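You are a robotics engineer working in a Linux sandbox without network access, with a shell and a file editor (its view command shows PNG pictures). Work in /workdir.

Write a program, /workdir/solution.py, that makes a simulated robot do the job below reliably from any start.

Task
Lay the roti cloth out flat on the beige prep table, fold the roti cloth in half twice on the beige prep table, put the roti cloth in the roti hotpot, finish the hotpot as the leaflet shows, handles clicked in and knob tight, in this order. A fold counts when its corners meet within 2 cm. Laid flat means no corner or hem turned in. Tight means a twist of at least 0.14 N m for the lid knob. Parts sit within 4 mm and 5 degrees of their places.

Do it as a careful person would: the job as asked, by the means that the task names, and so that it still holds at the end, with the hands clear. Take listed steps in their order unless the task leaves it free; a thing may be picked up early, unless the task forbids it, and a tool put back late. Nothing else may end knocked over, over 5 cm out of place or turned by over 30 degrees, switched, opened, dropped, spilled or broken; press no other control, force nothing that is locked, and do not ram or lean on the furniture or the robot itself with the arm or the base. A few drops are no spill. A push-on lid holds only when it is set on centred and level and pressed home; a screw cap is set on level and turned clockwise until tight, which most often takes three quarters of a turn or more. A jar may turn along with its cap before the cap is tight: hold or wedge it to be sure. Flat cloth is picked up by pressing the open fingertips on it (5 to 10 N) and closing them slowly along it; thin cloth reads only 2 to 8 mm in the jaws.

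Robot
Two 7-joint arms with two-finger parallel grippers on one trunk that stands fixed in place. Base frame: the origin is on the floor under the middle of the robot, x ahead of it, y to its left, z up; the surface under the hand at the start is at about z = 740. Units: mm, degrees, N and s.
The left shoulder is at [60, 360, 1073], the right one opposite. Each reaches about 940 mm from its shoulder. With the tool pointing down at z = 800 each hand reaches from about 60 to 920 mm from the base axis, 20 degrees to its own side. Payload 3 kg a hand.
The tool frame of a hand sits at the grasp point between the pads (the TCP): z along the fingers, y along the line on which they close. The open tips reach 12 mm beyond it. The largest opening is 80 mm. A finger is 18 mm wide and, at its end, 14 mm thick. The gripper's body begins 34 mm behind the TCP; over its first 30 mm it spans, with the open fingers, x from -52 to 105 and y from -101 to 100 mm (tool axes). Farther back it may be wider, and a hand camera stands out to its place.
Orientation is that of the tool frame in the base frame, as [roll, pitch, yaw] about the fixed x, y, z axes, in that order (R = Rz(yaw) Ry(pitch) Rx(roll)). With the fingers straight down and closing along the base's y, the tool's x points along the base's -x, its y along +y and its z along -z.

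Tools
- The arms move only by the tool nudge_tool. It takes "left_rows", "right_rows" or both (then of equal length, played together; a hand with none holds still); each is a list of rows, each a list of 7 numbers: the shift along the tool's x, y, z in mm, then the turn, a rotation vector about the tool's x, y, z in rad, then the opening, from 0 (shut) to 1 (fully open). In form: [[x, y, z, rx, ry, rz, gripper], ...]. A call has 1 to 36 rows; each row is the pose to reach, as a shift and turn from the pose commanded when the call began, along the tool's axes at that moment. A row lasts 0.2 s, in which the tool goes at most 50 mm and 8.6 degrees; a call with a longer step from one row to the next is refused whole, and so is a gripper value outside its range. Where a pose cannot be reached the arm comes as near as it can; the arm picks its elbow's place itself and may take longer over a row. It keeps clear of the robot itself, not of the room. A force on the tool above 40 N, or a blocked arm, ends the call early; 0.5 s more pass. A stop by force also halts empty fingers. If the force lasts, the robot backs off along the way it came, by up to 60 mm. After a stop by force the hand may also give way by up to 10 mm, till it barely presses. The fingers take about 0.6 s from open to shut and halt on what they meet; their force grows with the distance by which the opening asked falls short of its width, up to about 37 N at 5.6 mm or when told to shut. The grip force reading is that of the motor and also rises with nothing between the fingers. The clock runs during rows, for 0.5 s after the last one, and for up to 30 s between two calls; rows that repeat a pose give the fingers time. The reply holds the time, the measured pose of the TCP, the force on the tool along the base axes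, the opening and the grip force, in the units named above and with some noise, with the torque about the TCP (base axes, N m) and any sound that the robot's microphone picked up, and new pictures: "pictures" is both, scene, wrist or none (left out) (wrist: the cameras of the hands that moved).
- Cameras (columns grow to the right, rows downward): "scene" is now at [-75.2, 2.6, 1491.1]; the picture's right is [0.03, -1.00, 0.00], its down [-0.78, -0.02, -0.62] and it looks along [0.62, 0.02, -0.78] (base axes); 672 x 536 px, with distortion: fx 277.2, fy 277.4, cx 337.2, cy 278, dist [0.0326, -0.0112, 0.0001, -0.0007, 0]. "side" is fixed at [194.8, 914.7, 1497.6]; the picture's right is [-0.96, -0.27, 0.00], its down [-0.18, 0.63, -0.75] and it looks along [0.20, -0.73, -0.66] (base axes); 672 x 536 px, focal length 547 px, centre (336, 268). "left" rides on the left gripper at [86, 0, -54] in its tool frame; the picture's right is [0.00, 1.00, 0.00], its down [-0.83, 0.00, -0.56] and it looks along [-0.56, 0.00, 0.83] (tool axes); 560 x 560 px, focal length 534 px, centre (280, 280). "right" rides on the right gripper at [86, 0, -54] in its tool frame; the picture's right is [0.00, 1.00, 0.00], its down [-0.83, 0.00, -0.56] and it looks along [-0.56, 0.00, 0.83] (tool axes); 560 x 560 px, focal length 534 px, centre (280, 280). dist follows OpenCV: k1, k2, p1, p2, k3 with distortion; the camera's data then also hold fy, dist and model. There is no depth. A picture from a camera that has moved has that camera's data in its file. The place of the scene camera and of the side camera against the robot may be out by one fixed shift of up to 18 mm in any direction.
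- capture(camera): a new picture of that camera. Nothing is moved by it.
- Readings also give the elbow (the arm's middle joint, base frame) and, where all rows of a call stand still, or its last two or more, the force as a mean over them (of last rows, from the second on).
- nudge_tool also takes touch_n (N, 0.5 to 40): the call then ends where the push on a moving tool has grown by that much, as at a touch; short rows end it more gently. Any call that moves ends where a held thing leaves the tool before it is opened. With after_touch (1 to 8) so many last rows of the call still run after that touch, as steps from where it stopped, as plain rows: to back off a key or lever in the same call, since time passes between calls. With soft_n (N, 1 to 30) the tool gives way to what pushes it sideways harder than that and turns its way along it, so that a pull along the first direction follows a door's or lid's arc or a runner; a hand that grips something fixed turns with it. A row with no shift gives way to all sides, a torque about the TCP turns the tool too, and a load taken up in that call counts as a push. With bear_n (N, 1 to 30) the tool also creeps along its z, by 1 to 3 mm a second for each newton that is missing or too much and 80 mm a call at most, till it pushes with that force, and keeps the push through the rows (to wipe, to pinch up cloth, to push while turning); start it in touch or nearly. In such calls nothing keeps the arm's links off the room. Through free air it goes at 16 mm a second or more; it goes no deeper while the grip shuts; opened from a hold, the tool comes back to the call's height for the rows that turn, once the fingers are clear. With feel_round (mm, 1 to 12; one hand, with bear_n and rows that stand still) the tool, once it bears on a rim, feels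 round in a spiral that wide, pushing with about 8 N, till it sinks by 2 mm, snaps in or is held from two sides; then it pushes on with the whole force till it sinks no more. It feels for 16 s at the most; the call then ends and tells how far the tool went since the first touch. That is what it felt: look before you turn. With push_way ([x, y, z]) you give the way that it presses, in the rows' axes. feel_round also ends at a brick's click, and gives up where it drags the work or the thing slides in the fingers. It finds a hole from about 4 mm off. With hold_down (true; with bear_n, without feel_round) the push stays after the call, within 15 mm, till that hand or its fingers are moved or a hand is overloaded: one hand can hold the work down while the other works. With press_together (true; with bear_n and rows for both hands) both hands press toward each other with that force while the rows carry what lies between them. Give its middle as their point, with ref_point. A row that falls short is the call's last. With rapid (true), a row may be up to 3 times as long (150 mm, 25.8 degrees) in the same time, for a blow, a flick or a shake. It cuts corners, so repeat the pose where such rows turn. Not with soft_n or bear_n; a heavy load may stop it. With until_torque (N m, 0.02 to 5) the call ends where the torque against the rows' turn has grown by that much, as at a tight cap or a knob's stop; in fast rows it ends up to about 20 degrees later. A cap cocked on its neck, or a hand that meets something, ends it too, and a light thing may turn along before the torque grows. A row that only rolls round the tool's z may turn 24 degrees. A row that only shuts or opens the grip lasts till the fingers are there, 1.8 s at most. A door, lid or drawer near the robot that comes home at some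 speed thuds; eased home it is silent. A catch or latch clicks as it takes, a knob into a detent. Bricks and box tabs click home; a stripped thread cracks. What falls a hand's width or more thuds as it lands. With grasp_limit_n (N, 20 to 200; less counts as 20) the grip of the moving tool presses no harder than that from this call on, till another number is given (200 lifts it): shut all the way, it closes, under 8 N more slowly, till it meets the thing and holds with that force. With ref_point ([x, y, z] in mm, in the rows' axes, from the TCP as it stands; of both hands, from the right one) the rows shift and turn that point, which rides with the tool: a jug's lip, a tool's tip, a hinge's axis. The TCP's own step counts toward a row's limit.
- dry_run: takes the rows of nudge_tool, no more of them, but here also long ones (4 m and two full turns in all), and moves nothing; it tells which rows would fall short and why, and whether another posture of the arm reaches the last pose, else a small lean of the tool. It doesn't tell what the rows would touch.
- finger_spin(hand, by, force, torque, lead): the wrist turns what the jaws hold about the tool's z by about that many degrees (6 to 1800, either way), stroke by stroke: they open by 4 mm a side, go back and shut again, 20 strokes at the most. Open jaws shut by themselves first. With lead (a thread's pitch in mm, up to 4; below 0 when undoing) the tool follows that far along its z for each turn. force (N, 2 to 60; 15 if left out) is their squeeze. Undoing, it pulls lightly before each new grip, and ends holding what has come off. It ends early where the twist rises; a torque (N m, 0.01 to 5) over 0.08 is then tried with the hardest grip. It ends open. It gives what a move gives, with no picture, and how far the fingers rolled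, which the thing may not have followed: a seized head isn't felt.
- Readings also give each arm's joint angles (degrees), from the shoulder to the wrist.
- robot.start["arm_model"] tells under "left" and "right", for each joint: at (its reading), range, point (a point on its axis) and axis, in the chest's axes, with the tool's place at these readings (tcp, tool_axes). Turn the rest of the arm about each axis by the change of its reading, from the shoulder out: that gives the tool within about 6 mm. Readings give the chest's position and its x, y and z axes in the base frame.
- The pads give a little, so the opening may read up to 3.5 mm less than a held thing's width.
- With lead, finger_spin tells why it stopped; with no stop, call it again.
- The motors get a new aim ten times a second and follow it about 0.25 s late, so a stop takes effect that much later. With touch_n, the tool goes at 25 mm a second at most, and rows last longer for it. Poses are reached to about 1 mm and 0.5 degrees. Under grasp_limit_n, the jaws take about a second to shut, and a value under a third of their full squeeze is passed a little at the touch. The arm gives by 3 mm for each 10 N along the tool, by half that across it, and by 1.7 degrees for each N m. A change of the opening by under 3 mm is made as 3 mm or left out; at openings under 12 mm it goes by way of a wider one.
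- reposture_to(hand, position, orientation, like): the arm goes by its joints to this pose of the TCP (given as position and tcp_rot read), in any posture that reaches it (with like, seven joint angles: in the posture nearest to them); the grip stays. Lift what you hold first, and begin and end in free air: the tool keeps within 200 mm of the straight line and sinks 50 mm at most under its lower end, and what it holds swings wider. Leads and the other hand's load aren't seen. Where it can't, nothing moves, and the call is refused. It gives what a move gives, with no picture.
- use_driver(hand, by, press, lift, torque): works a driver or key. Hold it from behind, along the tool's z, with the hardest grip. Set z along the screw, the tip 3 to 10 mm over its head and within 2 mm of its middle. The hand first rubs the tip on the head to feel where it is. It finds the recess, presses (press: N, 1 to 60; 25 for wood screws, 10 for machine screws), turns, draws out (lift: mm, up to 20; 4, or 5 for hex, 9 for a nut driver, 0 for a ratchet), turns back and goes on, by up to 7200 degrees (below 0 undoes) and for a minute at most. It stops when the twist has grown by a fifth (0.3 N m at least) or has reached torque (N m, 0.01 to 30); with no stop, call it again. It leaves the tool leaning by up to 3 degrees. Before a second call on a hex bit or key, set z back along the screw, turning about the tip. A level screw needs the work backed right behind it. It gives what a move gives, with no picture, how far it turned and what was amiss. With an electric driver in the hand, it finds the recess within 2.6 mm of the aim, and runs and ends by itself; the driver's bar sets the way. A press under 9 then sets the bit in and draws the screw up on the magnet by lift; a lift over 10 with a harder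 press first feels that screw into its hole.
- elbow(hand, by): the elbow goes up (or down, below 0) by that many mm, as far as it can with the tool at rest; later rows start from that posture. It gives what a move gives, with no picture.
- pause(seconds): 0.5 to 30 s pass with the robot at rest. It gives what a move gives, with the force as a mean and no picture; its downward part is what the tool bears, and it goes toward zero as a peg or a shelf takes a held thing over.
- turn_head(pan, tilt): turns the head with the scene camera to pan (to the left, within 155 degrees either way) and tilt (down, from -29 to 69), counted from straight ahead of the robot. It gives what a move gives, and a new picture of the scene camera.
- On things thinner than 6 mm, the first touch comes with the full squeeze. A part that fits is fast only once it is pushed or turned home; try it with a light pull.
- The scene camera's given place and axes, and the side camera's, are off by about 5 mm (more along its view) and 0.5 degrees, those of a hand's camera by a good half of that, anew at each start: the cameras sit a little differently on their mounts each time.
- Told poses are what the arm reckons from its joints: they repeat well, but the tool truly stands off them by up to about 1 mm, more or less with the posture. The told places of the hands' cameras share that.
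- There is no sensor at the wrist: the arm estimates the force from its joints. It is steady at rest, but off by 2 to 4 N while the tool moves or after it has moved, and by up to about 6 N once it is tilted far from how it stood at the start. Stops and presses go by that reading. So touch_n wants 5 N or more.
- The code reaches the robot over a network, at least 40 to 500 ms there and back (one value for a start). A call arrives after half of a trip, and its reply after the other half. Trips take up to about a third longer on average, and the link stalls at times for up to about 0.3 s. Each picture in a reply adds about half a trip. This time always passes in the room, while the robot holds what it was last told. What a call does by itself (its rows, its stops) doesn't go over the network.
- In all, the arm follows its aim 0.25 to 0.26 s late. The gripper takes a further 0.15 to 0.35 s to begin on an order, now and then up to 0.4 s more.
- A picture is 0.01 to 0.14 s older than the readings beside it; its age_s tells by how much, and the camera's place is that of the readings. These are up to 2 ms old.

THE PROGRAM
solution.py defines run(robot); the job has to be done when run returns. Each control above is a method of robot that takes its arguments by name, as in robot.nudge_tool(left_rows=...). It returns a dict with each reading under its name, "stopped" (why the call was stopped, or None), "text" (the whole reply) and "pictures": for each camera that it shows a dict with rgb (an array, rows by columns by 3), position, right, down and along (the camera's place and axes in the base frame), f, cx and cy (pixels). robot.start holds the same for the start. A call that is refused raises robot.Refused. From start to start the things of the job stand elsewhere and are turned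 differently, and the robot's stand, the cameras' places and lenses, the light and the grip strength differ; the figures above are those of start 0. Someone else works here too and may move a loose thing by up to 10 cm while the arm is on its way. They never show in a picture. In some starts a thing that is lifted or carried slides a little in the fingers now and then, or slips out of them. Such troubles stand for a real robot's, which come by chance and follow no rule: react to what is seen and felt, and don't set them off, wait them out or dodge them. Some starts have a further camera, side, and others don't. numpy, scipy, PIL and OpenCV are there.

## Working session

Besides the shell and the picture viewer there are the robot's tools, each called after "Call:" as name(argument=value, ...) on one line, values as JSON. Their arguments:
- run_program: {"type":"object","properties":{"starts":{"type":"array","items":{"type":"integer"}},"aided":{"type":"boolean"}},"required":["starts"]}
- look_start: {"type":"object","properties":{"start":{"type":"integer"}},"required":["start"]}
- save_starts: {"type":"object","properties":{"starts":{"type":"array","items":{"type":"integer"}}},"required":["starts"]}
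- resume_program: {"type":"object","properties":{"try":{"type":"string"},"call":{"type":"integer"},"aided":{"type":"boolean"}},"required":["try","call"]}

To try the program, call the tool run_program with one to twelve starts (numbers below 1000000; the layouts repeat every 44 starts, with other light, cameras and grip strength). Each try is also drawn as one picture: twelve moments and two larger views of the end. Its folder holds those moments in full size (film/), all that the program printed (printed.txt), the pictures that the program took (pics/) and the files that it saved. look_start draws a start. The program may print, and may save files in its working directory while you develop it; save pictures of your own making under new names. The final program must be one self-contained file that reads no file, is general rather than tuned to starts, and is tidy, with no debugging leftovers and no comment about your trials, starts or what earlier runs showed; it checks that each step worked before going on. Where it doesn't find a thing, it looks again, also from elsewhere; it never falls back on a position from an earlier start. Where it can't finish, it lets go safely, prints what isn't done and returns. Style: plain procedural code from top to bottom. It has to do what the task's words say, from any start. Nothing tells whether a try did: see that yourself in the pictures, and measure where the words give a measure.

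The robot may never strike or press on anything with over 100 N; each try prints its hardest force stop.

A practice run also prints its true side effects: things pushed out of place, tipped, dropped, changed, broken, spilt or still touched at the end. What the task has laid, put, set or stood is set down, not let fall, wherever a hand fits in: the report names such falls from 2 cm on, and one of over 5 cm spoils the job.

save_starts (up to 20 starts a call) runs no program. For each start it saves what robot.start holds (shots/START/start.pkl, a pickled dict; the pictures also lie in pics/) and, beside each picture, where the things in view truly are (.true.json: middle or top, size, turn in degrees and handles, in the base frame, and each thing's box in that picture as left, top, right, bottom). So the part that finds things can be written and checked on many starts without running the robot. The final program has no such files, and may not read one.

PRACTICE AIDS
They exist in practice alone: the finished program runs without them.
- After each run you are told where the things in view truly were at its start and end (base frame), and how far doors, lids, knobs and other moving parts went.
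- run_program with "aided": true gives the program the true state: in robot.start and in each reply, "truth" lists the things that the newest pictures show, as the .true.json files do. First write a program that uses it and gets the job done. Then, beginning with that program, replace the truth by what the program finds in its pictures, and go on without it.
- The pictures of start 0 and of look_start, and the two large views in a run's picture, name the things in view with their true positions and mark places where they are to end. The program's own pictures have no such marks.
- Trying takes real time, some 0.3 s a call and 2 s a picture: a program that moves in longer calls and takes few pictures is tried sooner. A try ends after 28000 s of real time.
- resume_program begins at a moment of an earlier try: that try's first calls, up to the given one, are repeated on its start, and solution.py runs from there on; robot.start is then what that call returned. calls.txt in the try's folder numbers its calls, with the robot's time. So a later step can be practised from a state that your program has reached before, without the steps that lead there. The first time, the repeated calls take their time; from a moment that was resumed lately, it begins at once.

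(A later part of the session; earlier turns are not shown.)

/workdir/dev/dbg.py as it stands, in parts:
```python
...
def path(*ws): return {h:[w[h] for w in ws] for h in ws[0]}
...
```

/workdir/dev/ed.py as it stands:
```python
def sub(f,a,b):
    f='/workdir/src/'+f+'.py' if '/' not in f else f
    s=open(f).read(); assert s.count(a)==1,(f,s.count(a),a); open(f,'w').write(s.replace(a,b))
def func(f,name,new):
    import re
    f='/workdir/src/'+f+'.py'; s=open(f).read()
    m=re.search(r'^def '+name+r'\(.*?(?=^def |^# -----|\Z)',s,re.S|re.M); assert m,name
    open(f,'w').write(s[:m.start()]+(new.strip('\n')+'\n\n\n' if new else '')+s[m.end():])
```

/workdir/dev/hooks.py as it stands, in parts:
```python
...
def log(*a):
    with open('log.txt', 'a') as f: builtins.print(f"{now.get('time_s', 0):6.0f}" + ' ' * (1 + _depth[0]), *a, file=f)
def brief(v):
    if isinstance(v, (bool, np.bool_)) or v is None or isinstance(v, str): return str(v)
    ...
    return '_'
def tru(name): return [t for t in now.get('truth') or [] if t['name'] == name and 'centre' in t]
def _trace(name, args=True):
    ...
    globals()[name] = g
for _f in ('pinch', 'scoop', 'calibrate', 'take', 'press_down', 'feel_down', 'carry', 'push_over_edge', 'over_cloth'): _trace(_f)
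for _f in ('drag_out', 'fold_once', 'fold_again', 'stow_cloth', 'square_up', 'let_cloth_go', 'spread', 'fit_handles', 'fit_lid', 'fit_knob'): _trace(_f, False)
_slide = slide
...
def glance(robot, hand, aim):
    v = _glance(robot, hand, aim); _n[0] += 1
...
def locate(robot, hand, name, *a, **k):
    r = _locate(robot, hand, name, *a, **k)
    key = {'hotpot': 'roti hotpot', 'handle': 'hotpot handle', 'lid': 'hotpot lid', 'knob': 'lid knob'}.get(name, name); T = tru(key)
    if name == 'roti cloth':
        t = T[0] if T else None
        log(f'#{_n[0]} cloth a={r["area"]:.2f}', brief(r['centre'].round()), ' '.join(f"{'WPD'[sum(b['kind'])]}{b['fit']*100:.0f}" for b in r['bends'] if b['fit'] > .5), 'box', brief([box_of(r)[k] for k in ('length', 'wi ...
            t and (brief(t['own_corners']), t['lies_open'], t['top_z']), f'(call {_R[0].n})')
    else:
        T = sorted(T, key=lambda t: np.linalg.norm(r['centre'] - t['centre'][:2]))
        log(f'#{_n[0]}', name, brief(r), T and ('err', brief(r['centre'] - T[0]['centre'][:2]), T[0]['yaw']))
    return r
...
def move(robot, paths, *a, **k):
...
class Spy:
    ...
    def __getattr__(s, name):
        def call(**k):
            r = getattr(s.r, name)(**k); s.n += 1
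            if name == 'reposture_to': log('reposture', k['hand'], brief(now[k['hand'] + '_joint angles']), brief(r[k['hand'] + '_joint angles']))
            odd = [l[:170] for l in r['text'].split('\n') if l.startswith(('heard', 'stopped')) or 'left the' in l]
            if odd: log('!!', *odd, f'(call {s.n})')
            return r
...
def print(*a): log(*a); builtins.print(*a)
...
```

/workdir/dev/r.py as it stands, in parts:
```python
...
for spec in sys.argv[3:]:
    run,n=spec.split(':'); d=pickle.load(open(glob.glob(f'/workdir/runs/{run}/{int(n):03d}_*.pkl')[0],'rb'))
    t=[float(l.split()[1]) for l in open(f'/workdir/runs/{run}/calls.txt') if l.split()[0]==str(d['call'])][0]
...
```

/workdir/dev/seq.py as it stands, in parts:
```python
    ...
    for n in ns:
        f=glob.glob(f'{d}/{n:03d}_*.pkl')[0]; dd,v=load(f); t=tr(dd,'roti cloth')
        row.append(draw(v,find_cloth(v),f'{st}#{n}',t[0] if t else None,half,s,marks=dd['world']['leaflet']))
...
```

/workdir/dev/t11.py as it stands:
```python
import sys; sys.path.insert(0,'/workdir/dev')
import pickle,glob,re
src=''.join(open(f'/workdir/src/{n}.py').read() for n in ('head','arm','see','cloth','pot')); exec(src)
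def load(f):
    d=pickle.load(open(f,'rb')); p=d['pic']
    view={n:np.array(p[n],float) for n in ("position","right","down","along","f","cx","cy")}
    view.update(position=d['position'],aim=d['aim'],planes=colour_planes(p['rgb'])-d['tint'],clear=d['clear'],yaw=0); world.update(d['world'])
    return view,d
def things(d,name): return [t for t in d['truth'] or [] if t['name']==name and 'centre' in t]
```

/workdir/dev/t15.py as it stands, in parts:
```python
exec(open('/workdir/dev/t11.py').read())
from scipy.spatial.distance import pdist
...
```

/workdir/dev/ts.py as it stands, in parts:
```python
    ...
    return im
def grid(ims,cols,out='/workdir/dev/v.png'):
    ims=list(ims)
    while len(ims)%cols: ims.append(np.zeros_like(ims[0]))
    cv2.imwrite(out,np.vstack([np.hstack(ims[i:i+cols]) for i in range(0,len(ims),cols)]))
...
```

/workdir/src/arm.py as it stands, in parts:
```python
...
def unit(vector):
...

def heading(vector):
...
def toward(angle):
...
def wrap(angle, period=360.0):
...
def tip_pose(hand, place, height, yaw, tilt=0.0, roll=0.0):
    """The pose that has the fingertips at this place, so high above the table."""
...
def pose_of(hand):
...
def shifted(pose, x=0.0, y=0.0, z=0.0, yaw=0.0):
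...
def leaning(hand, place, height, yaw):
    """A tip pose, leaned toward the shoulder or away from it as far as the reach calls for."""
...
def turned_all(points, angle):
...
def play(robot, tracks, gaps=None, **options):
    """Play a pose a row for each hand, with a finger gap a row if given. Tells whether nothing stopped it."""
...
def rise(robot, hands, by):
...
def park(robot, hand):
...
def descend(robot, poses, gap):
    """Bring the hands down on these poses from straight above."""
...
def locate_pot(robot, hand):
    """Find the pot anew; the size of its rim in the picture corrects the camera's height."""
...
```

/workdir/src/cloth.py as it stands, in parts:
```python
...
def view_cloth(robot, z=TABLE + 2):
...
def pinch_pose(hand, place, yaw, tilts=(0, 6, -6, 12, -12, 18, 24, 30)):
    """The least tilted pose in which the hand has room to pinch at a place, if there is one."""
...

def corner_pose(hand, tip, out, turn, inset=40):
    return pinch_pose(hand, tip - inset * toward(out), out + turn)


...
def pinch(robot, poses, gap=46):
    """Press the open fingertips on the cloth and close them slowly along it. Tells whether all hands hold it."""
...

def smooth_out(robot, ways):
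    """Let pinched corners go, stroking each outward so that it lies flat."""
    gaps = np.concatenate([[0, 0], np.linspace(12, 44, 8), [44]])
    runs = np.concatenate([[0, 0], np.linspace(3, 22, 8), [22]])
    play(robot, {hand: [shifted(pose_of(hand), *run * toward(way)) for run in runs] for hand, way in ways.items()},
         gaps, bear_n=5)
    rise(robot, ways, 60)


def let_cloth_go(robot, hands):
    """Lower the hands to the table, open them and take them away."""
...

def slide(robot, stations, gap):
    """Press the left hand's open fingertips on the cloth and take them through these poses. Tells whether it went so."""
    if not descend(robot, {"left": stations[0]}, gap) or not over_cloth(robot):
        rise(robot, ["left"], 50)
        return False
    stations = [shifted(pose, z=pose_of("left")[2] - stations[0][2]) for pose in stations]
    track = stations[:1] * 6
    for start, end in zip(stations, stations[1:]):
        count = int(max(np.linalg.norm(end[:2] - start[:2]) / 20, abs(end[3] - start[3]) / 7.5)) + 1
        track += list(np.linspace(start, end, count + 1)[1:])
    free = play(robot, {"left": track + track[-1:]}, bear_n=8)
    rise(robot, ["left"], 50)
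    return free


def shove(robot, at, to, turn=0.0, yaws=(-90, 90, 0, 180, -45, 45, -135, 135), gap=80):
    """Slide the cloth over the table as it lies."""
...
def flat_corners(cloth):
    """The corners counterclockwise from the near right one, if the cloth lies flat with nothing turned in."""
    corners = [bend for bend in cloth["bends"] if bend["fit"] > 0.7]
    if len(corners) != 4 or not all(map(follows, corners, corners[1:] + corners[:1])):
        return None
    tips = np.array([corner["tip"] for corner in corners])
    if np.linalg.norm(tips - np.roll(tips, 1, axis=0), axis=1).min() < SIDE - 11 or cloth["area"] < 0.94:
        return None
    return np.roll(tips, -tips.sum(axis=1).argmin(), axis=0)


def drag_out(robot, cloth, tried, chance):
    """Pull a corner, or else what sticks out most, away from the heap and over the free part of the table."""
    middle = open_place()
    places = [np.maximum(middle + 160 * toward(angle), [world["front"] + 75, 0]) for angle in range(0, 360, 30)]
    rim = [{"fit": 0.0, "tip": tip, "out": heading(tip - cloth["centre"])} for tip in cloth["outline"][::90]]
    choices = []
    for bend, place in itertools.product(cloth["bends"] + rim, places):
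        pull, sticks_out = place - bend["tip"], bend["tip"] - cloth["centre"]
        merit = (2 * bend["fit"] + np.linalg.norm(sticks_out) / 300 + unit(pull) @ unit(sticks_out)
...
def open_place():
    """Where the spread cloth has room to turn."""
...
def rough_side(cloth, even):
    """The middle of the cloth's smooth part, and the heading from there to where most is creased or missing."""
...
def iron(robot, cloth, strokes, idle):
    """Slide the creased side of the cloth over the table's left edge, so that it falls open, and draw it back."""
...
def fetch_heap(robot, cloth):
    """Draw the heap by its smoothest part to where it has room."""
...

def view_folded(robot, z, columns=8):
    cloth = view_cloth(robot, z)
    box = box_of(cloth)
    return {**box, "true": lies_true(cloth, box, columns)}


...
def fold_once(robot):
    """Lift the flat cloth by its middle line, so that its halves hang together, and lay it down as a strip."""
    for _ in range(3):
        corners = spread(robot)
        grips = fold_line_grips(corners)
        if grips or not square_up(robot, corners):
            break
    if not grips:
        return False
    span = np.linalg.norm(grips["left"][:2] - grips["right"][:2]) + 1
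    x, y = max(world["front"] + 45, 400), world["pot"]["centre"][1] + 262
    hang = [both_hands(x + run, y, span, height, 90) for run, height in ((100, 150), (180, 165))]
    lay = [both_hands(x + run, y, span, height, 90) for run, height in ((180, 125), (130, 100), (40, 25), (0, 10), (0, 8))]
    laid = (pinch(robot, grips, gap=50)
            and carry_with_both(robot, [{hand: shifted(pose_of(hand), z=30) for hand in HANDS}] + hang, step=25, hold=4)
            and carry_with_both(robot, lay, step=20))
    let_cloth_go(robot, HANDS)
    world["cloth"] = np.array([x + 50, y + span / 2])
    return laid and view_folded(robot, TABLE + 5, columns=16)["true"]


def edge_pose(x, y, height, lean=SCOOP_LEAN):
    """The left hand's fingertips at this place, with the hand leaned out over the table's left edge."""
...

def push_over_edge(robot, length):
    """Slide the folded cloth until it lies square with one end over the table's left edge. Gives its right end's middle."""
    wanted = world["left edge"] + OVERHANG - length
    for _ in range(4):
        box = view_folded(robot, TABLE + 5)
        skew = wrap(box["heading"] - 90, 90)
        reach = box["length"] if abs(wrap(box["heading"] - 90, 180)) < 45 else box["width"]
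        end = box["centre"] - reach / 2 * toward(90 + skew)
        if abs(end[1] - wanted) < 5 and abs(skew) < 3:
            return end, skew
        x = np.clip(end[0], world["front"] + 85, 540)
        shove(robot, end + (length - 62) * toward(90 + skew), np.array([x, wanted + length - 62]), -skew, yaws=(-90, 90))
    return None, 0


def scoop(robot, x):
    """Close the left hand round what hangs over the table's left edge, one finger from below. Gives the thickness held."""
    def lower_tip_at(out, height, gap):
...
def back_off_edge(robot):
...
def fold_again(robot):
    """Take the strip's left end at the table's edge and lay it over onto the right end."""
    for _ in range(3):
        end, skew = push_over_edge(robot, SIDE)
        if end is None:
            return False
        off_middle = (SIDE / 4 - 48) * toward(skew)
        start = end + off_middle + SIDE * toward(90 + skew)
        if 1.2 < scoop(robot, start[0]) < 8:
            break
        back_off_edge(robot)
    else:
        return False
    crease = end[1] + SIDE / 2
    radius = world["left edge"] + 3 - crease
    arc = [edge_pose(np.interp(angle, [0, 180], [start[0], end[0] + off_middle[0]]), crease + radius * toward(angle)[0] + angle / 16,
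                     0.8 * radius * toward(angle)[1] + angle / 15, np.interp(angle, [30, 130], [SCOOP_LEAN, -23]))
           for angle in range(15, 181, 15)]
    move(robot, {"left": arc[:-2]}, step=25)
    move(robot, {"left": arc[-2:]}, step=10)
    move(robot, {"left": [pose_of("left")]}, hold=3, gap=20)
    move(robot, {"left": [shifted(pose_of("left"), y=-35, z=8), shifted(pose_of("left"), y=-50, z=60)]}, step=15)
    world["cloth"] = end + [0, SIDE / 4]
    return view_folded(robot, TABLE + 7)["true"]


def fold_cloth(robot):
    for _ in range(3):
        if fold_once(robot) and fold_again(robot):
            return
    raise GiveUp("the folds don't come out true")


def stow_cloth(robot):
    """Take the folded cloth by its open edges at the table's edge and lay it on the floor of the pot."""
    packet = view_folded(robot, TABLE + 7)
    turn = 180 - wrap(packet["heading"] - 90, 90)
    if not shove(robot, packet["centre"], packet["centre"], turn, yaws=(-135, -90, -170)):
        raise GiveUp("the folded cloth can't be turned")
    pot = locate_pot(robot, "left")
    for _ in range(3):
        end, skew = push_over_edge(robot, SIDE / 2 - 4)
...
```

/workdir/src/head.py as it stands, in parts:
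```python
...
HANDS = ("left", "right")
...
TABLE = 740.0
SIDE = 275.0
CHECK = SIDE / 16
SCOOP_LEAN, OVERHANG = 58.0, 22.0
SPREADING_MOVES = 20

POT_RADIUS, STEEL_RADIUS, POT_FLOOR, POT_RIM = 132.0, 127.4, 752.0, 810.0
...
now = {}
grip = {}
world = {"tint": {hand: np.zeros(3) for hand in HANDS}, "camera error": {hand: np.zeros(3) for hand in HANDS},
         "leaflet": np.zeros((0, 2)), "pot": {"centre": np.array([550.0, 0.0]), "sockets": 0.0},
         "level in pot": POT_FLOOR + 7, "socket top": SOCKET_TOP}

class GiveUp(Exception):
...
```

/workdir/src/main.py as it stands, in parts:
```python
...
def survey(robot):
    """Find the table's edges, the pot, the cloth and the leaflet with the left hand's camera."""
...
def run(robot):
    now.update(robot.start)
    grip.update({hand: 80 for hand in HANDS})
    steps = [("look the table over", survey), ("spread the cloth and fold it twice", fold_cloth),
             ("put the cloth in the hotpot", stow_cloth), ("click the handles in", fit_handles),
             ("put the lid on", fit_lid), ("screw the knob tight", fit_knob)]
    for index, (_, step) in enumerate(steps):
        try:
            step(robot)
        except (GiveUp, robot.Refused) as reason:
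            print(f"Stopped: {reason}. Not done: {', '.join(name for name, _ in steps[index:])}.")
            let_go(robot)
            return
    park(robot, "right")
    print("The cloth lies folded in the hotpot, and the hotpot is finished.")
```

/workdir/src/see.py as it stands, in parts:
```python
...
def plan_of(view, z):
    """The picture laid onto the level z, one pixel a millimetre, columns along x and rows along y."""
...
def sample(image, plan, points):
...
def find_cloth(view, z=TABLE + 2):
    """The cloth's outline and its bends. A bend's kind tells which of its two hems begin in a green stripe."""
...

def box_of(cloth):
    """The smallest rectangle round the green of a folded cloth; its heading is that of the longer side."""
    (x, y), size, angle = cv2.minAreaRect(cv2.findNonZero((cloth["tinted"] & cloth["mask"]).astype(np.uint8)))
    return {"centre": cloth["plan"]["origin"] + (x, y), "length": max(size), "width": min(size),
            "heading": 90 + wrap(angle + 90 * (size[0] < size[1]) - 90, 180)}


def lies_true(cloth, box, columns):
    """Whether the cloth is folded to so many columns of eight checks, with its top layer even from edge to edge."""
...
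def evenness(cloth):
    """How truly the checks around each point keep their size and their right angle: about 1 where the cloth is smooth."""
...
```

```bash
cd /workdir && tail -8 runs/072_start24/log.txt | cut -c1-200; tail -4 runs/072_start3/log.txt | cut -c1-200; cat dev/seq.py; cat > dev/crop.py <<'E'
# crop.py HALF SCALE run:n,n ... raw plan crops around the cloth
exec(open('/workdir/dev/t11.py').read())
half,scale=int(sys.argv[1]),float(sys.argv[2]); ims=[]
for spec in sys.argv[3:]:
    run,ns=spec.split(':')
    for n in ns.split(','):
        v,d=load(glob.glob(f'/workdir/runs/{run}/{int(n):03d}_*.pkl')[0]); t=things(d,'roti cloth'); c=np.array(t[0]['centre'][:2]) if t else v['aim']
        v2=dict(v); v2['planes']=d['pic']['rgb'].astype(np.float32); p=plan_of(v2,757 if np.linalg.norm(c-world['pot']['centre'])<100 else 747)
        im=np.dstack([p['green'],p['blue'],p['light']]).clip(0,255); im=(im*min(255/np.percentile(im,99),2)).clip(0,255).astype(np.uint8); a=(c-p['origin']).round().astype(int)
        im=np.pad(im,((half,half),(half,half),(0,0)))[a[1]:a[1]+2*half,a[0]:a[0]+2*half]
        im=cv2.resize(im.transpose(1,0,2)[::-1,::-1].copy(),None,fx=scale,fy=scale,interpolation=cv2.INTER_CUBIC); cv2.putText(im,f'{run[:3]}_{run[9:]}#{n}',(3,14),0,.5,(255,255,0),1); ims.append(im)
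cols=min(len(ims),int(1700/(2*half*scale))); ims+=[ims[0]*0]*(-len(ims)%cols)
cv2.imwrite('/workdir/dev/v.png',np.vstack([np.hstack(ims[i:i+cols]) for i in range(0,len(ims),cols)])[...,::-1])
E
python3 dev/crop.py 100 2 072_start17:29,30,34 072_start24:$(ls runs/072_start24/*.pkl | tail -1 | xargs basename | cut -c1-3) 072_start3:$(ls runs/072_start3/*.pkl | tail -1 | xargs basename | cut -c1-3) 072_start13:28 072_start16:31 072_start6:$(ls runs/072_start6/*.pkl | tail -1 | xargs basename | cut -c1-3)
```

```text
   256    -> [[452.1,509.3],0] gaps 79.6 49.6
   256   scoop 438.4 (call 95)
   266    -> 3.4 gaps 3.4 49.6
   276   potglance {centre:[588.8,-93.3] sockets:64.5 radius:127.2} {centre:[588.9,-93.1] sockets:58.5 radius:127.4}
   295   reposture left [-37.7,34.8,88.5,115,-62.9,41.6,-135] [21.3,3.7,19.7,120,-10.8,22.9,-166.2]
   298   #29 cloth a=0.21 [593,-88] D98 D56 box [136,133.9,92.5] ('[[519,-24,754],[520,-27,753],[525,-24,753],[521,-38,755]]', 0.27, 768.0) (call 106)
   305  GiveUp the cloth doesn't lie folded in the hotpot
   305  END cpu 12 {left:[3.9,-0.5,1.4] right:[0,0,0]}
   492   potglance {centre:[609.9,-30.6] sockets:170.8 radius:126.1} {centre:[611.6,-30] sockets:169.8 radius:127.4}
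   510   #46 cloth a=0.22 [610,-32] D92 box [138.6,136.5,87.4] ('[[550,28,768],[548,38,755],[547,34,754],[551,31,753]]', 0.27, 768.0) (call 175)
   516  finished
   516  END cpu 22 {left:[2.3,-5.7,2.7] right:[0,0,0]}
# usage: seq.py RUN COLS HALF SCALE [pattern] [starts...] : cloth views of a batch, one row a start
exec(open('/workdir/dev/ts.py').read().split("if __name__")[0])
import re
run,cols,half,s=sys.argv[1],int(sys.argv[2]),int(sys.argv[3]),float(sys.argv[4]); ims=[]
for spec in sys.argv[5:] or [d.split('start')[1] for d in sorted(glob.glob(f'/workdir/runs/{run}_start*'))]:
    st,_,rng=spec.partition(':'); d=(glob.glob(f"/workdir/runs/{run}_start{st}") or glob.glob(f"/workdir/runs/{st}") or glob.glob(f"/workdir/runs/{st}_start*"))[0]
    ns=[int(n) for n in re.findall(r'#(\d+) cloth',open(d+'/log.txt').read())]
    if rng: ns=eval(f'ns[{rng}]') if ':' in rng else [int(n) for n in rng.split(',')]
    row=[]
    for n in ns:
        f=glob.glob(f'{d}/{n:03d}_*.pkl')[0]; dd,v=load(f); t=tr(dd,'roti cloth')
        row.append(draw(v,find_cloth(v),f'{st}#{n}',t[0] if t else None,half,s,marks=dd['world']['leaflet']))
    while len(row)%cols and not rng: row.append(np.zeros_like(row[0]))
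    ims+=row
grid(ims,cols)
```

View /workdir/dev/v.png

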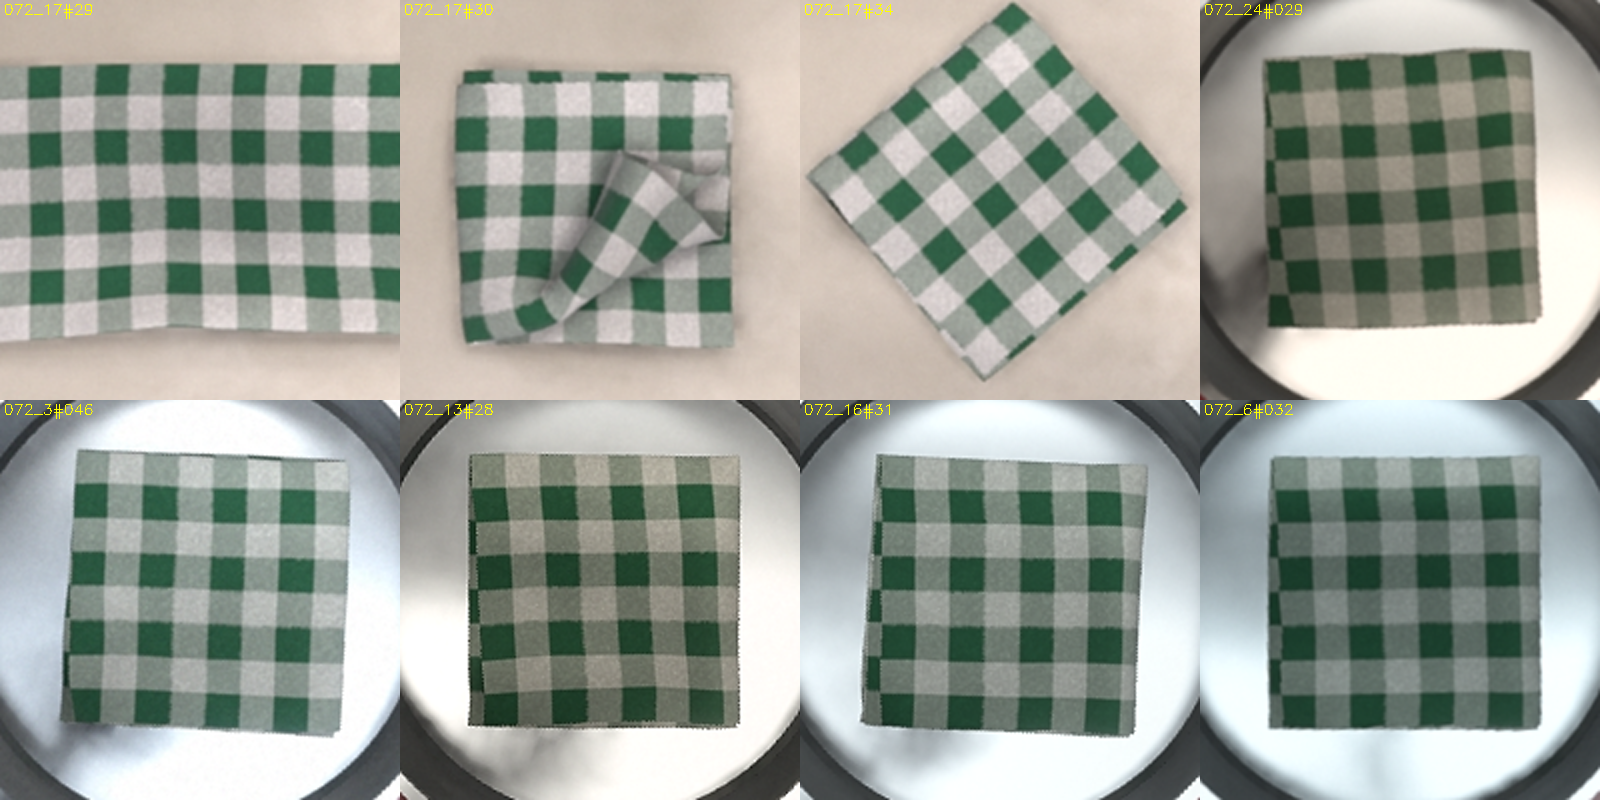

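```bash
cd /workdir && cat > dev/t18.py <<'E'
exec(open('/workdir/dev/t11.py').read())
def score(cloth, box, columns):
    u, v = np.meshgrid(np.arange(columns), np.arange(8))
    cells, fits = CHECK * np.dstack([u - u.mean(), v - v.mean()]), []
    for shift in itertools.product(range(-8, 9, 2), repeat=2):
        seen = sample(cloth["levels"], cloth["plan"], box["centre"] + turned_all(cells + shift, box["heading"]))
        fits += [((np.abs(seen - (u + odd_u) % 2 - (v + odd_v) % 2) > 0.5).sum(), np.abs(shift).max(), shift, odd_u, odd_v)
                 for odd_u, odd_v in itertools.product((0, 1), repeat=2)]
    f=min(fits); raw=sample(cloth['plan']['green']-cloth['plan']['blue'], cloth["plan"], box["centre"] + turned_all(cells + f[2], box["heading"])); w=(u + f[3]) % 2 + (v + f[4]) % 2
    return f[:2],[(raw[w==k].min().round(2),raw[w==k].max().round(2)) for k in range(3)]
for run in sorted(glob.glob('runs/0[67]*_start*')):
    try: s=open(run+'/log.txt').read()
    except: continue
    if 'stow_cloth' not in s: continue
    n=int(re.findall(r'#(\d+) cloth',s)[-1]); v,d=load(glob.glob(f'{run}/{n:03d}_*.pkl')[0])
    if np.linalg.norm(v['aim']-world['pot']['centre'])>60: continue
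    cl=find_cloth(v,759); b=box_of(cl); t=things(d,'roti cloth'); from scipy.spatial.distance import pdist
    print(run[5:],t and round(pdist(np.array(t[0]['own_corners'])).max()),round(b['length']),round(b['width']),str(score(cl,b,8)).replace('np.float32','').replace('np.int64',''))
E
python3 dev/t18.py
```

```text
064_start16 13 139 137 (((0), (0)), [((-0.03), (-0.01)), ((0.08), (0.16)), ((0.65), (0.96))])
070_start11 11 137 131 (((0), (2)), [((-0.03), (0.0)), ((0.04), (0.31)), ((0.34), (0.95))])
070_start2 110 149 131 (((23), (4)), [((-0.06), (0.95)), ((-0.07), (0.78)), ((-0.03), (0.93))])
070_start22 76 135 134 (((22), (8)), [((-0.11), (0.18)), ((-0.09), (0.75)), ((0.05), (0.77))])
070_start29 6 134 133 (((0), (0)), [((-0.03), (-0.02)), ((0.07), (0.1)), ((0.51), (0.91))])
070_start3 30 139 137 (((5), (0)), [((-0.03), (0.88)), ((-0.02), (0.11)), ((0.67), (0.95))])
070_start4 11 137 136 (((0), (2)), [((-0.03), (-0.01)), ((0.07), (0.18)), ((0.81), (0.96))])
070_start5 13 136 133 (((1), (2)), [((-0.02), (0.02)), ((0.03), (0.25)), ((0.32), (0.9))])
070_start7 9 136 133 (((0), (2)), [((-0.03), (0.01)), ((0.04), (0.26)), ((0.39), (0.94))])
072_start13 8 135 134 (((0), (2)), [((-0.04), (-0.0)), ((0.08), (0.17)), ((0.55), (0.97))])
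072_start16 12 136 135 (((0), (2)), [((-0.03), (-0.01)), ((0.07), (0.15)), ((0.45), (0.94))])
072_start22 72 145 142 (((22), (4)), [((-0.12), (0.91)), ((-0.13), (0.92)), ((-0.02), (0.91))])
072_start24 15 136 134 (((0), (6)), [((-0.03), (-0.02)), ((0.04), (0.1)), ((0.43), (0.92))])
072_start3 17 139 136 (((0), (0)), [((-0.03), (-0.01)), ((0.06), (0.1)), ((0.67), (0.94))])
072_start6 8 134 133 (((0), (2)), [((-0.03), (-0.01)), ((0.08), (0.12)), ((0.49), (0.98))])
```

```bash
cd /workdir && cat > dev/t19.py <<'E'
# signed layer offsets (toward the open edge, and sideways) after fold 2, at the edge and in the pot
import sys,glob,re,numpy as np
from scipy.spatial.distance import pdist
for run in sorted(sum((glob.glob(f'/workdir/runs/{r}_start*') for r in sys.argv[1:]),[])):
    s=open(run+'/log.txt').read()
    if 'stow_cloth' not in s: continue
    C=lambda t:[np.array(eval(m)) for m in re.findall(r"\('(\[\[.*?\]\])'",t)]
    a,b=s.split('stow_cloth')[0],s.split('stow_cloth')[-1]
    pre=C(a); post=C(b)
    if not pre or len(post)<3: continue
    strip=[c for c in pre if pdist(c).max()>200][-2]; left=strip[:,1]>strip[:,1].mean()
    order=sorted(range(4),key=lambda i:(left[i], strip[i,2]*(-1 if left[i] else 1), ))
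    f=lambda c,sg:' '.join('%3d'%(sg*(c[i,1]-c[order[0],1])) for i in order[1:])+' x'+' '.join('%3d'%(sg*(c[i,0]-c[order[0],0])) for i in order[1:])+' (%2d)'%pdist(c).max()
    print(run[14:].ljust(12),'|',f(pre[-1],-1),'|',f(post[1],1),'|',f(post[-1],1),'z',(post[-1][order,2]-752).tolist())
E
python3 dev/t19.py 064 070 072
```

```text
064_start16  |  -1  16  11 x -4   0   3 (17) |  -1  17  11 x -3   0   3 (18) |   0  13   4 x -2  -1   0 (13) z [1, 2, 1, 4]
070_start11  |  -5   3  -2 x -1  -1   3 ( 8) |  -5   2  -3 x -2  -2   2 ( 7) |  -3  -3 -11 x -2  -5  -1 (11) z [1, 1, 2, 3]
070_start2   |   0   1  -3 x  6   3   6 ( 6) |  -1   0  -3 x  5   1   5 ( 5) | -15 -81 -88 x  6  29  48 (110) z [1, 9, 44, 47]
070_start22  |   0  -2   3 x -6  -1  -3 ( 9) |   0  -2   2 x -6  -2  -4 ( 9) |   1 -75   0 x -5  -5  -4 (76) z [1, 2, 5, 6]
070_start29  |  -2  -1   2 x -1  -1   0 ( 4) |  -2  -2   1 x  0  -2  -1 ( 3) |   0  -4   0 x  1  -3  -1 ( 5) z [1, 2, 3, 3]
070_start3   |   3 -12   8 x  4   5   5 (20) |   3 -12   7 x  4   3   4 (19) |   5 -23  -3 x  4  -1   4 (29) z [1, 1, 9, 3]
070_start4   |   1   0  -3 x  6   0   4 ( 6) |   1  -1  -3 x  7   0   4 ( 7) |   1  -2  -9 x  6   0   2 (11) z [1, 1, 2, 5]
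070_start5   |  -6  -7   1 x  2  -2  -2 ( 8) |  -6  -8   0 x  2  -3  -3 ( 9) |  -4 -12  -1 x  2  -5  -3 (13) z [1, 2, 3, 3]
070_start7   |  -4  -1  -7 x  6   8   7 (10) |  -4  -2  -8 x  5   6   5 ( 9) |  -2  -2  -8 x  5   5   4 ( 9) z [2, 1, 3, 3]
072_start13  |   4   5  -1 x -5  -4  -2 ( 7) |   4   5  -1 x -5  -5  -3 ( 7) |   2   2  -6 x -5  -5  -5 ( 8) z [3, 4, 5, 5]
072_start16  |   0  -3   3 x -2   0  -1 ( 6) |   0  -4   2 x -3  -2  -2 ( 6) |   1 -11  -1 x -2  -3  -3 (12) z [1, 2, 4, 4]
072_start2   |  -2   0  -3 x  6   4   4 ( 6) |  -2  -1  -4 x  6   4   3 ( 6) |  -2  -1  -3 x  5   3   3 ( 6) z [-23, -23, -21, -18]
072_start22  |   5   5  -3 x  3   2   5 ( 8) |   5   5  -3 x  2   1   4 ( 8) |  -8  52  48 x  9 -19 -36 (72) z [2, 1, 1, 9]
072_start24  |   5  14   5 x  4   4   8 (14) |   5  13   2 x  4   2   6 (13) |   3   3 -11 x  5  -1   1 (14) z [1, 1, 2, 3]
072_start3   |  -4  11   8 x  5   2   6 (15) |  -5  10   7 x  5   2   5 (16) |  -3   4  -6 x  4   1   3 (16) z [2, 1, 3, 16]
072_start6   |   1   3  -3 x -3  -2   0 ( 6) |   0   2  -4 x -2  -2   0 ( 6) |   1   1  -7 x -3  -3  -1 ( 8) z [1, 2, 3, 4]
```

```bash
cd /workdir && cp -r src old/src_072 && python3 - <<'E'
import sys; sys.path.insert(0,'/workdir/dev')
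from ed import *
func('cloth','corner_pose','')
func('cloth','smooth_out','')
func('cloth','drag_out','')
func('cloth','slide','''
def slide(robot, stations, gap):
    """Press the left hand's open fingertips on the cloth and take them through these poses. Tells whether it went so."""
    free = descend(robot, {"left": shifted(stations[0], z=8)}, gap) and over_cloth(robot)
    if free:
        move(robot, {"left": [shifted(stations[0], z=-8)]}, step=8, touch_n=6)
        stations = [shifted(pose, z=pose_of("left")[2] - stations[0][2]) for pose in stations]
        track = stations[:1] * 5
        for start, end in zip(stations, stations[1:]):
            count = int(max(np.linalg.norm(end[:2] - start[:2]) / 20, abs(end[3] - start[3]) / 7.5)) + 1
            track += list(np.linspace(start, end, count + 1)[1:])
        free = play(robot, {"left": track + track[-1:]}, bear_n=8)
        world["cloth heading"] += pose_of("left")[3] - stations[0][3]
    rise(robot, ["left"], 50)
    return free
''')
sub('cloth','.min() < SIDE - 11 or','.min() < SIDE - 15 or')
func('cloth','spread','''
def shake_out(robot, cloth, way):
    """Lift the cloth by what sticks out most in one way, till it hangs open, and lay it down drawn out."""
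    tip = cloth["outline"][(cloth["outline"] @ toward(way)).argmax()]
    poses = [pinch_pose("left", tip + inset * unit(cloth["centre"] - tip), yaw)
             for inset in (42, 65, 90) for yaw in way + np.array([180, 0, 135, -135, 45, -45, 90, -90])]
    if np.linalg.norm(cloth["centre"] - world["pot"]["centre"]) < POT_RADIUS:
        poses = [leaning("left", world["pot"]["centre"], POT_FLOOR - TABLE + 7, 0)]
    pose, place = next((pose for pose in poses if pose is not None), None), open_place()
    if pose is not None and pinch(robot, {"left": pose}):
        lay = [tip_pose("left", place + [0, y], height, 0) for y, height in ((130, 360), (130, 300), (60, 160), (-90, 25), (-130, 15))]
        move(robot, {"left": [shifted(pose_of("left"), z=150), lay[0]]}, step=25, hold=5)
        move(robot, {"left": lay[1:]}, step=20)
        world["cloth"] = place
    let_cloth_go(robot, ["left"])


def spread(robot):
    """Work on the cloth until it lies flat on the table, and give its corners."""
    strokes, idle, area = 0, 0, 0.0
    for _ in range(SPREADING_MOVES):
        cloth = view_cloth(robot)
        corners = flat_corners(cloth)
        if corners is not None:
            return corners
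        idle = 0 if cloth["area"] > area + 0.15 * (1 - area) else idle + 1
        if idle > (3 if cloth["area"] < 0.8 else 7) or np.linalg.norm(cloth["centre"] - world["pot"]["centre"]) < POT_RADIUS:
            shake_out(robot, cloth, rough_side(cloth, evenness(cloth))[1])
            idle, area = 0, 0.0
        elif cloth["area"] > 0.6 or np.linalg.norm(open_place() - cloth["centre"]) < 140 or not fetch_heap(robot, cloth):
            iron(robot, cloth, strokes, idle)
            strokes, area = strokes + 1, cloth["area"]
    raise GiveUp("the cloth won't lie flat")
''')
func('cloth','view_folded','''
def fold_is_true(robot, columns, open_corner):
    """Check a fold and iron out what it has left turned in. If that doesn't help, open the cloth by its free corner."""
    for strokes in range(3):
        cloth = view_cloth(robot, TABLE + 6)
        if lies_true(cloth, columns):
            return True
        if strokes == 2 or cloth["area"] > columns / 32 + 0.06:
            break
        iron(robot, cloth, 1, 0)
    shake_out(robot, cloth, world["cloth heading"] + open_corner)
    return False
''')
sub('cloth','''    world["cloth"] = np.array([x + 50, y + span / 2])
    return laid and view_folded(robot, TABLE + 5, columns=16)["true"]
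''','''    world["cloth"], world["cloth heading"] = np.array([x + 50, y + span / 2]), 90.0
    return laid and fold_is_true(robot, 16, open_corner=-45)
''')
func('cloth','push_over_edge','''
def push_over_edge(robot, length):
    """Slide the folded cloth until its leading end hangs square over the table's left edge. Gives its other end's middle."""
    wanted = world["left edge"] + OVERHANG - length
    for _ in range(6):
        box = box_of(view_cloth(robot, TABLE + 5))
        world["cloth heading"], way = box["heading"], toward(box["heading"])
        turn, end = wrap(60 - box["heading"]) + 30, box["centre"] - box["length"] / 2 * way
        if abs(end[1] - wanted) < 5 and abs(turn) < 3:
            return end, -turn
        if abs(turn) > 30:
            shove(robot, box["centre"], box["centre"], turn, yaws=(-135, -90, -170, 90, 45, 0))
        else:
            x = np.clip(end[0], world["front"] + 85, 540)
            shove(robot, end + (length - 62) * way, np.array([x, wanted + length - 62]), turn, yaws=(-90, 90))
    return None, 0
''')
sub('cloth','''    world["cloth"] = end + [0, SIDE / 4]
    return view_folded(robot, TABLE + 7)["true"]
''','''    world["cloth"], world["cloth heading"] = end + [0, SIDE / 4], -90.0
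    return fold_is_true(robot, 8, open_corner=45)
''')
func('cloth','fold_cloth','')
s=open('/workdir/src/cloth.py').read()
s=s[:s.index('def stow_cloth')]+'''def stow(robot):
    """Take the folded cloth by its open edges at the table's edge and lay it on the floor of the pot."""
    centre = locate_pot(robot, "left")["centre"]
    for _ in range(3):
        end, skew = push_over_edge(robot, SIDE / 2 - 4)
        if end is None:
            return False
        if 2.6 < scoop(robot, end[0] - 14 - SIDE / 2 * toward(skew)[1]) < 10:
            break
        back_off_edge(robot)
    else:
        return False
    x, edge = pose_of("left")[0], world["left edge"]
    move(robot, {"left": [edge_pose(x, edge - 10, 50), edge_pose(x, edge - 60, 130, 20), edge_pose(x, edge - 120, 200, 0)]}, step=20, hold=2)
    move(robot, {"left": [leaning("left", centre + [-14, -80], 215, 0)]}, step=30, hold=3)
    pot = find_pot(glance(robot, "left", centre))
    if pot is not None and np.linalg.norm(pot["centre"] - centre) > 12:
        world["pot"], centre = pot, pot["centre"]
    lay = [leaning("left", centre + [-14, y], height, 0) for y, height in ((-80, 215), (-80, 130), (-52, 108), (2, 60), (27, 30))]
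    move(robot, {"left": lay}, step=15, hold=2)
    move(robot, {"left": [pose_of("left")]}, hold=3, gap=20)
    move(robot, {"left": [shifted(pose_of("left"), y=42), shifted(pose_of("left"), y=42, z=90)]}, step=12)
    world["cloth"] = centre
    cloth = view_cloth(robot, POT_FLOOR + 7)
    return np.linalg.norm(cloth["centre"] - centre) < 45 and lies_true(cloth, 8)


def fold_and_stow(robot):
    for _ in range(4):
        if fold_once(robot) and fold_again(robot) and stow(robot):
            return park(robot, "left")
    raise GiveUp("the folds don't come out true")
'''
open('/workdir/src/cloth.py','w').write(s)
func('see','box_of','''
def box_of(cloth):
    """The smallest rectangle round the green of a folded cloth, with its length taken along the cloth's heading."""
    (x, y), size, angle = cv2.minAreaRect(cv2.findNonZero((cloth["tinted"] & cloth["mask"]).astype(np.uint8)))
    quarters = round((world["cloth heading"] - angle) / 90)
    return {"centre": cloth["plan"]["origin"] + (x, y), "heading": angle + 90 * quarters,
            "length": size[quarters % 2], "width": size[1 - quarters % 2]}
''')
func('see','lies_true','''
def lies_true(cloth, columns):
    """Whether the cloth is folded to so many columns of eight checks, with its top layer even from edge to edge."""
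    box, (u, v) = box_of(cloth), np.meshgrid(np.arange(columns), np.arange(8))
    cells, wrong = CHECK * np.dstack([u - u.mean(), v - v.mean()]), []
    for shift in itertools.product(range(-6, 7, 2), repeat=2):
        seen = sample(cloth["levels"], cloth["plan"], box["centre"] + turned_all(cells + shift, box["heading"]))
        wrong += [(np.abs(seen - (u + odd_u) % 2 - (v + odd_v) % 2) > 0.5).sum() for odd_u, odd_v in itertools.product((0, 1), repeat=2)]
    return min(wrong) < 4 and abs(box["length"] - columns * CHECK) < 13 and abs(box["width"] - 8 * CHECK) < 12
''')
sub('head','''"level in pot": POT_FLOOR + 7,''','''"cloth heading": 90.0, "level in pot": POT_FLOOR + 7,''')
sub('head','SPREADING_MOVES = 20','SPREADING_MOVES = 30')
sub('main','''("spread the cloth and fold it twice", fold_cloth),
             ("put the cloth in the hotpot", stow_cloth), ("click the handles in", fit_handles),
             ("put the lid on", fit_lid), ("screw the knob tight", fit_knob)]''','''("spread the cloth, fold it twice and put it in the hotpot", fold_and_stow),
             ("click the handles in", fit_handles), ("put the lid on", fit_lid), ("screw the knob tight", fit_knob)]''')
sub('/workdir/dev/hooks.py',"('drag_out', 'fold_once', 'fold_again', 'stow_cloth',","('shake_out', 'fold_once', 'fold_again', 'stow', 'fold_is_true',")
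sub('/workdir/dev/hooks.py',"'push_over_edge', 'over_cloth'): _trace(_f)","'push_over_edge'): _trace(_f)")
sub('/workdir/dev/hooks.py',"if l.startswith(('heard', 'stopped')) or 'left the' in l]","if l.startswith(('heard', 'stopped')) and 'as much as was asked' not in l or 'left the' in l]")
E
cat > dev/x3.py <<'E'
_find_pot = find_pot
def find_pot(view):
    r = _find_pot(view)
    if view['position'][2] < 1100: log('potglance', brief(r), brief(world['pot']))
    return r
_over = over_cloth
def over_cloth(robot):
    r = _over(robot)
    if not r: log('!! NOT OVER CLOTH')
    return r
def cloth_only(robot):
    now.update(robot.start); grip.update({h: 80 for h in HANDS}); survey(robot); fold_and_stow(robot); log('finished')
def cloth_test(robot):
    fold_and_stow(robot); log('finished')
def unfold_test(robot):
    cloth = view_cloth(robot, TABLE + 6); t = tru('roti cloth')[0]; c = np.array(t['own_corners'])
    way = heading(c[c[:, 2].argmax(), :2] - cloth['centre'])
    shake_out(robot, cloth, way); spread(robot); log('finished')
E
grep -n "stow_cloth\|fold_cloth\|view_folded" dev/*.py dev/*.sh | cut -c1-80; cat dev/area.py dev/c.py; python3 dev/r.py unfold_test x3 072_start17:34 072_start17:27 072_start24:29
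```

```text
dev/area.py:4:    print(d.split('start')[1].rjust(3),' '.join(m[0] or m[1].repla
dev/c.py:6:        m=re.match(r'\s*\d+\s+(fold_once|fold_again|stow_cloth|spread
dev/c.py:7:        if m: ph=m[1]; out.append({'fold_once':'|F1','fold_again':'|F
dev/c.py:9:        if m and ph in('fold_again','stow_cloth'):
dev/t18.py:14:    if 'stow_cloth' not in s: continue
dev/t19.py:6:    if 'stow_cloth' not in s: continue
dev/t19.py:8:    a,b=s.split('stow_cloth')[0],s.split('stow_cloth')[-1]
import sys,glob,re
for d in sorted(glob.glob(f'/workdir/runs/{sys.argv[1]}_*'),key=lambda d:int(d.split('start')[1])):
    s=open(d+'/log.txt').read()
    print(d.split('start')[1].rjust(3),' '.join(m[0] or m[1].replace('drag_out','D').replace('fold_once','| F1').replace('fold_again','F2').replace('stow_cloth','S') for m in re.findall(r'cloth a=0?(\S+)|(drag_out|fold_once|fold_again|stow_cloth|OFF|MOVE SHORT|!!|GiveUp|Stopped.*|Traceback|finished)',s)),'t=',s.strip().split('\n')[-1].split()[0])
import sys,glob,re,numpy as np
from scipy.spatial.distance import pdist
for d in sorted(glob.glob(f'/workdir/runs/{sys.argv[1]}_*'),key=lambda d:int(d.split('start')[1])):
    out=[];ph=''
    for l in open(d+'/log.txt'):
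        m=re.match(r'\s*\d+\s+(fold_once|fold_again|stow_cloth|spread|fit_handles)',l)
        if m: ph=m[1]; out.append({'fold_once':'|F1','fold_again':'|F2','stow_cloth':'|S','spread':'','fit_handles':'|H'}[ph])
        m=re.search(r"#(\d+) cloth a=(\S+).*box \[(\S+)\] \('(\S+)', (\S+), (\S+)\)",l)
        if m and ph in('fold_again','stow_cloth'):
            c=np.array(eval(m[4])); D=np.sort(pdist(c)); b=eval(m[3])
            out.append(f"#{m[1]}:{b[0]:.0f}x{b[1]:.0f}:"+(f"({D[0]:.0f},{D[1]:.0f})" if D[-1]>200 else f"{D[-1]:.0f}"))
        m=re.search(r'!! (.{0,200})',l)
        if m and ('limit' in l or 'left the' in l or 'pop' in l or 'thud' in l): out.append('!'+('F' if 'limit' in l else 'SLIP' if 'left the' in l else m[1][:14])+re.search(r'call (\d+)',l)[1])
    print(d.split('start')[1].rjust(3),*out)
1309 solution.py
072_start17 call 122 t 310.6
072_start17 call 95 t 239.2
072_start24 call 106 t 298.7
```

```bash
cd /workdir && sed -i "s/stow_cloth/stow /g; s/drag_out/shake_out/g" dev/area.py dev/c.py && sed -i "s/'stow_cloth'/' stow '/g" dev/t18.py dev/t19.py
```

```text
(no output)
```

Call:
resume_program(try="072_start17", call=122, aided=true)

```text
start 17: the program ran to its end; ended at 1143 s after 274 calls; force stops 4, the hardest at 40 N; side effects: none; picture: runs/075_start17/film.png
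truly, at the start (base frame, mm): roti cloth middle [489.0, 65.0, 755.0], its own corners [[406.0, 84.0, 741.0], [474.0, 126.0, 741.0], [649.0, 30.0, 741.0], [473.0, 20.0, 773.0]], 34% lying open; beige prep table top [645.0, -230.0, 740.0], turned -90.0 degrees; roti hotpot top [491.0, -150.0, 752.0], turned -173.0 degrees; roti hotpot middle [491.0, -150.0, 775.0], turned -173.0 degrees; hotpot lid middle [454.0, -727.0, 758.0], turned 8.0 degrees; lid knob middle [366.0, -419.0, 758.0], turned -88.0 degrees; hotpot handle middle [414.0, -417.0, 778.0], turned -88.0 degrees; hotpot handle middle [478.0, -415.0, 778.0], turned -88.0 degrees; handle tray middle [426.0, -417.0, 750.0], turned -88.0 degrees; hotpot leaflet middle [787.0, -11.0, 873.0], turned -86.0 degrees
truly, at the end (base frame, mm): roti cloth middle [456.0, 347.0, 741.0], its own corners [[643.0, 370.0, 741.0], [479.0, 154.0, 741.0], [270.0, 321.0, 748.0], [432.0, 541.0, 742.0]], 100% lying open; beige prep table top [645.0, -230.0, 740.0], turned -90.0 degrees; roti hotpot top [491.0, -150.0, 752.0], turned -173.0 degrees; roti hotpot middle [491.0, -150.0, 775.0], turned -173.0 degrees; hotpot lid middle [454.0, -727.0, 758.0], turned 8.0 degrees; lid knob middle [366.0, -419.0, 758.0], turned -88.0 degrees; hotpot handle middle [414.0, -417.0, 778.0], turned -88.0 degrees; hotpot handle middle [478.0, -415.0, 778.0], turned -88.0 degrees; handle tray middle [426.0, -417.0, 750.0], turned -88.0 degrees
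```

Call:
resume_program(try="072_start17", call=95, aided=true)

```text
start 17: the program ran to its end; ended at 532 s after 97 calls; force stops 3, the hardest at 40 N; side effects: none; picture: runs/076_start17/film.png
truly, at the start (base frame, mm): roti cloth middle [489.0, 65.0, 755.0], its own corners [[406.0, 84.0, 741.0], [474.0, 126.0, 741.0], [649.0, 30.0, 741.0], [473.0, 20.0, 773.0]], 34% lying open; beige prep table top [645.0, -230.0, 740.0], turned -90.0 degrees; roti hotpot top [491.0, -150.0, 752.0], turned -173.0 degrees; roti hotpot middle [491.0, -150.0, 775.0], turned -173.0 degrees; hotpot lid middle [454.0, -727.0, 758.0], turned 8.0 degrees; lid knob middle [366.0, -419.0, 758.0], turned -88.0 degrees; hotpot handle middle [414.0, -417.0, 778.0], turned -88.0 degrees; hotpot handle middle [478.0, -415.0, 778.0], turned -88.0 degrees; handle tray middle [426.0, -417.0, 750.0], turned -88.0 degrees; hotpot leaflet middle [787.0, -11.0, 873.0], turned -86.0 degrees
truly, at the end (base frame, mm): roti cloth middle [445.0, 355.0, 741.0], its own corners [[626.0, 345.0, 741.0], [436.0, 158.0, 741.0], [260.0, 365.0, 741.0], [452.0, 550.0, 741.0]], 98% lying open; beige prep table top [645.0, -230.0, 740.0], turned -90.0 degrees; roti hotpot top [491.0, -150.0, 752.0], turned -173.0 degrees; roti hotpot middle [491.0, -150.0, 775.0], turned -173.0 degrees; hotpot lid middle [454.0, -727.0, 758.0], turned 8.0 degrees; lid knob middle [366.0, -419.0, 758.0], turned -88.0 degrees; hotpot handle middle [414.0, -417.0, 778.0], turned -88.0 degrees; hotpot handle middle [478.0, -415.0, 778.0], turned -88.0 degrees; handle tray middle [426.0, -417.0, 750.0], turned -88.0 degrees
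```

Call:
resume_program(try="072_start24", call=106, aided=true)

```text
start 24: the program ran to its end; ended at 524 s after 73 calls; force stops 0; side effects: none; picture: runs/077_start24/film.png
truly, at the start (base frame, mm): roti cloth middle [560.0, 74.0, 756.0], its own corners [[475.0, 75.0, 741.0], [537.0, 154.0, 741.0], [706.0, 88.0, 741.0], [566.0, 40.0, 769.0]], 26% lying open; beige prep table top [745.0, -180.0, 740.0], turned -90.0 degrees; roti hotpot top [588.0, -93.0, 752.0], turned -32.0 degrees; roti hotpot middle [588.0, -93.0, 775.0], turned -32.0 degrees; hotpot lid middle [603.0, -690.0, 758.0], turned -161.0 degrees; lid knob middle [478.0, -396.0, 758.0], turned -94.0 degrees; hotpot handle middle [526.0, -399.0, 778.0], turned -94.0 degrees; hotpot handle middle [590.0, -404.0, 778.0], turned -94.0 degrees; handle tray middle [538.0, -400.0, 750.0], turned -94.0 degrees; hotpot leaflet middle [914.0, -20.0, 873.0], turned -90.0 degrees
truly, at the end (base frame, mm): roti cloth middle [558.0, 365.0, 741.0], its own corners [[665.0, 530.0, 741.0], [407.0, 472.0, 745.0], [447.0, 206.0, 741.0], [710.0, 266.0, 741.0]], 96% lying open; beige prep table top [745.0, -180.0, 740.0], turned -90.0 degrees; roti hotpot top [588.0, -93.0, 752.0], turned -32.0 degrees; roti hotpot middle [588.0, -93.0, 775.0], turned -32.0 degrees; hotpot lid middle [603.0, -690.0, 758.0], turned -161.0 degrees; lid knob middle [478.0, -396.0, 758.0], turned -94.0 degrees; hotpot handle middle [526.0, -399.0, 778.0], turned -94.0 degrees; hotpot handle middle [590.0, -404.0, 778.0], turned -94.0 degrees; handle tray middle [538.0, -400.0, 750.0], turned -94.0 degrees
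```

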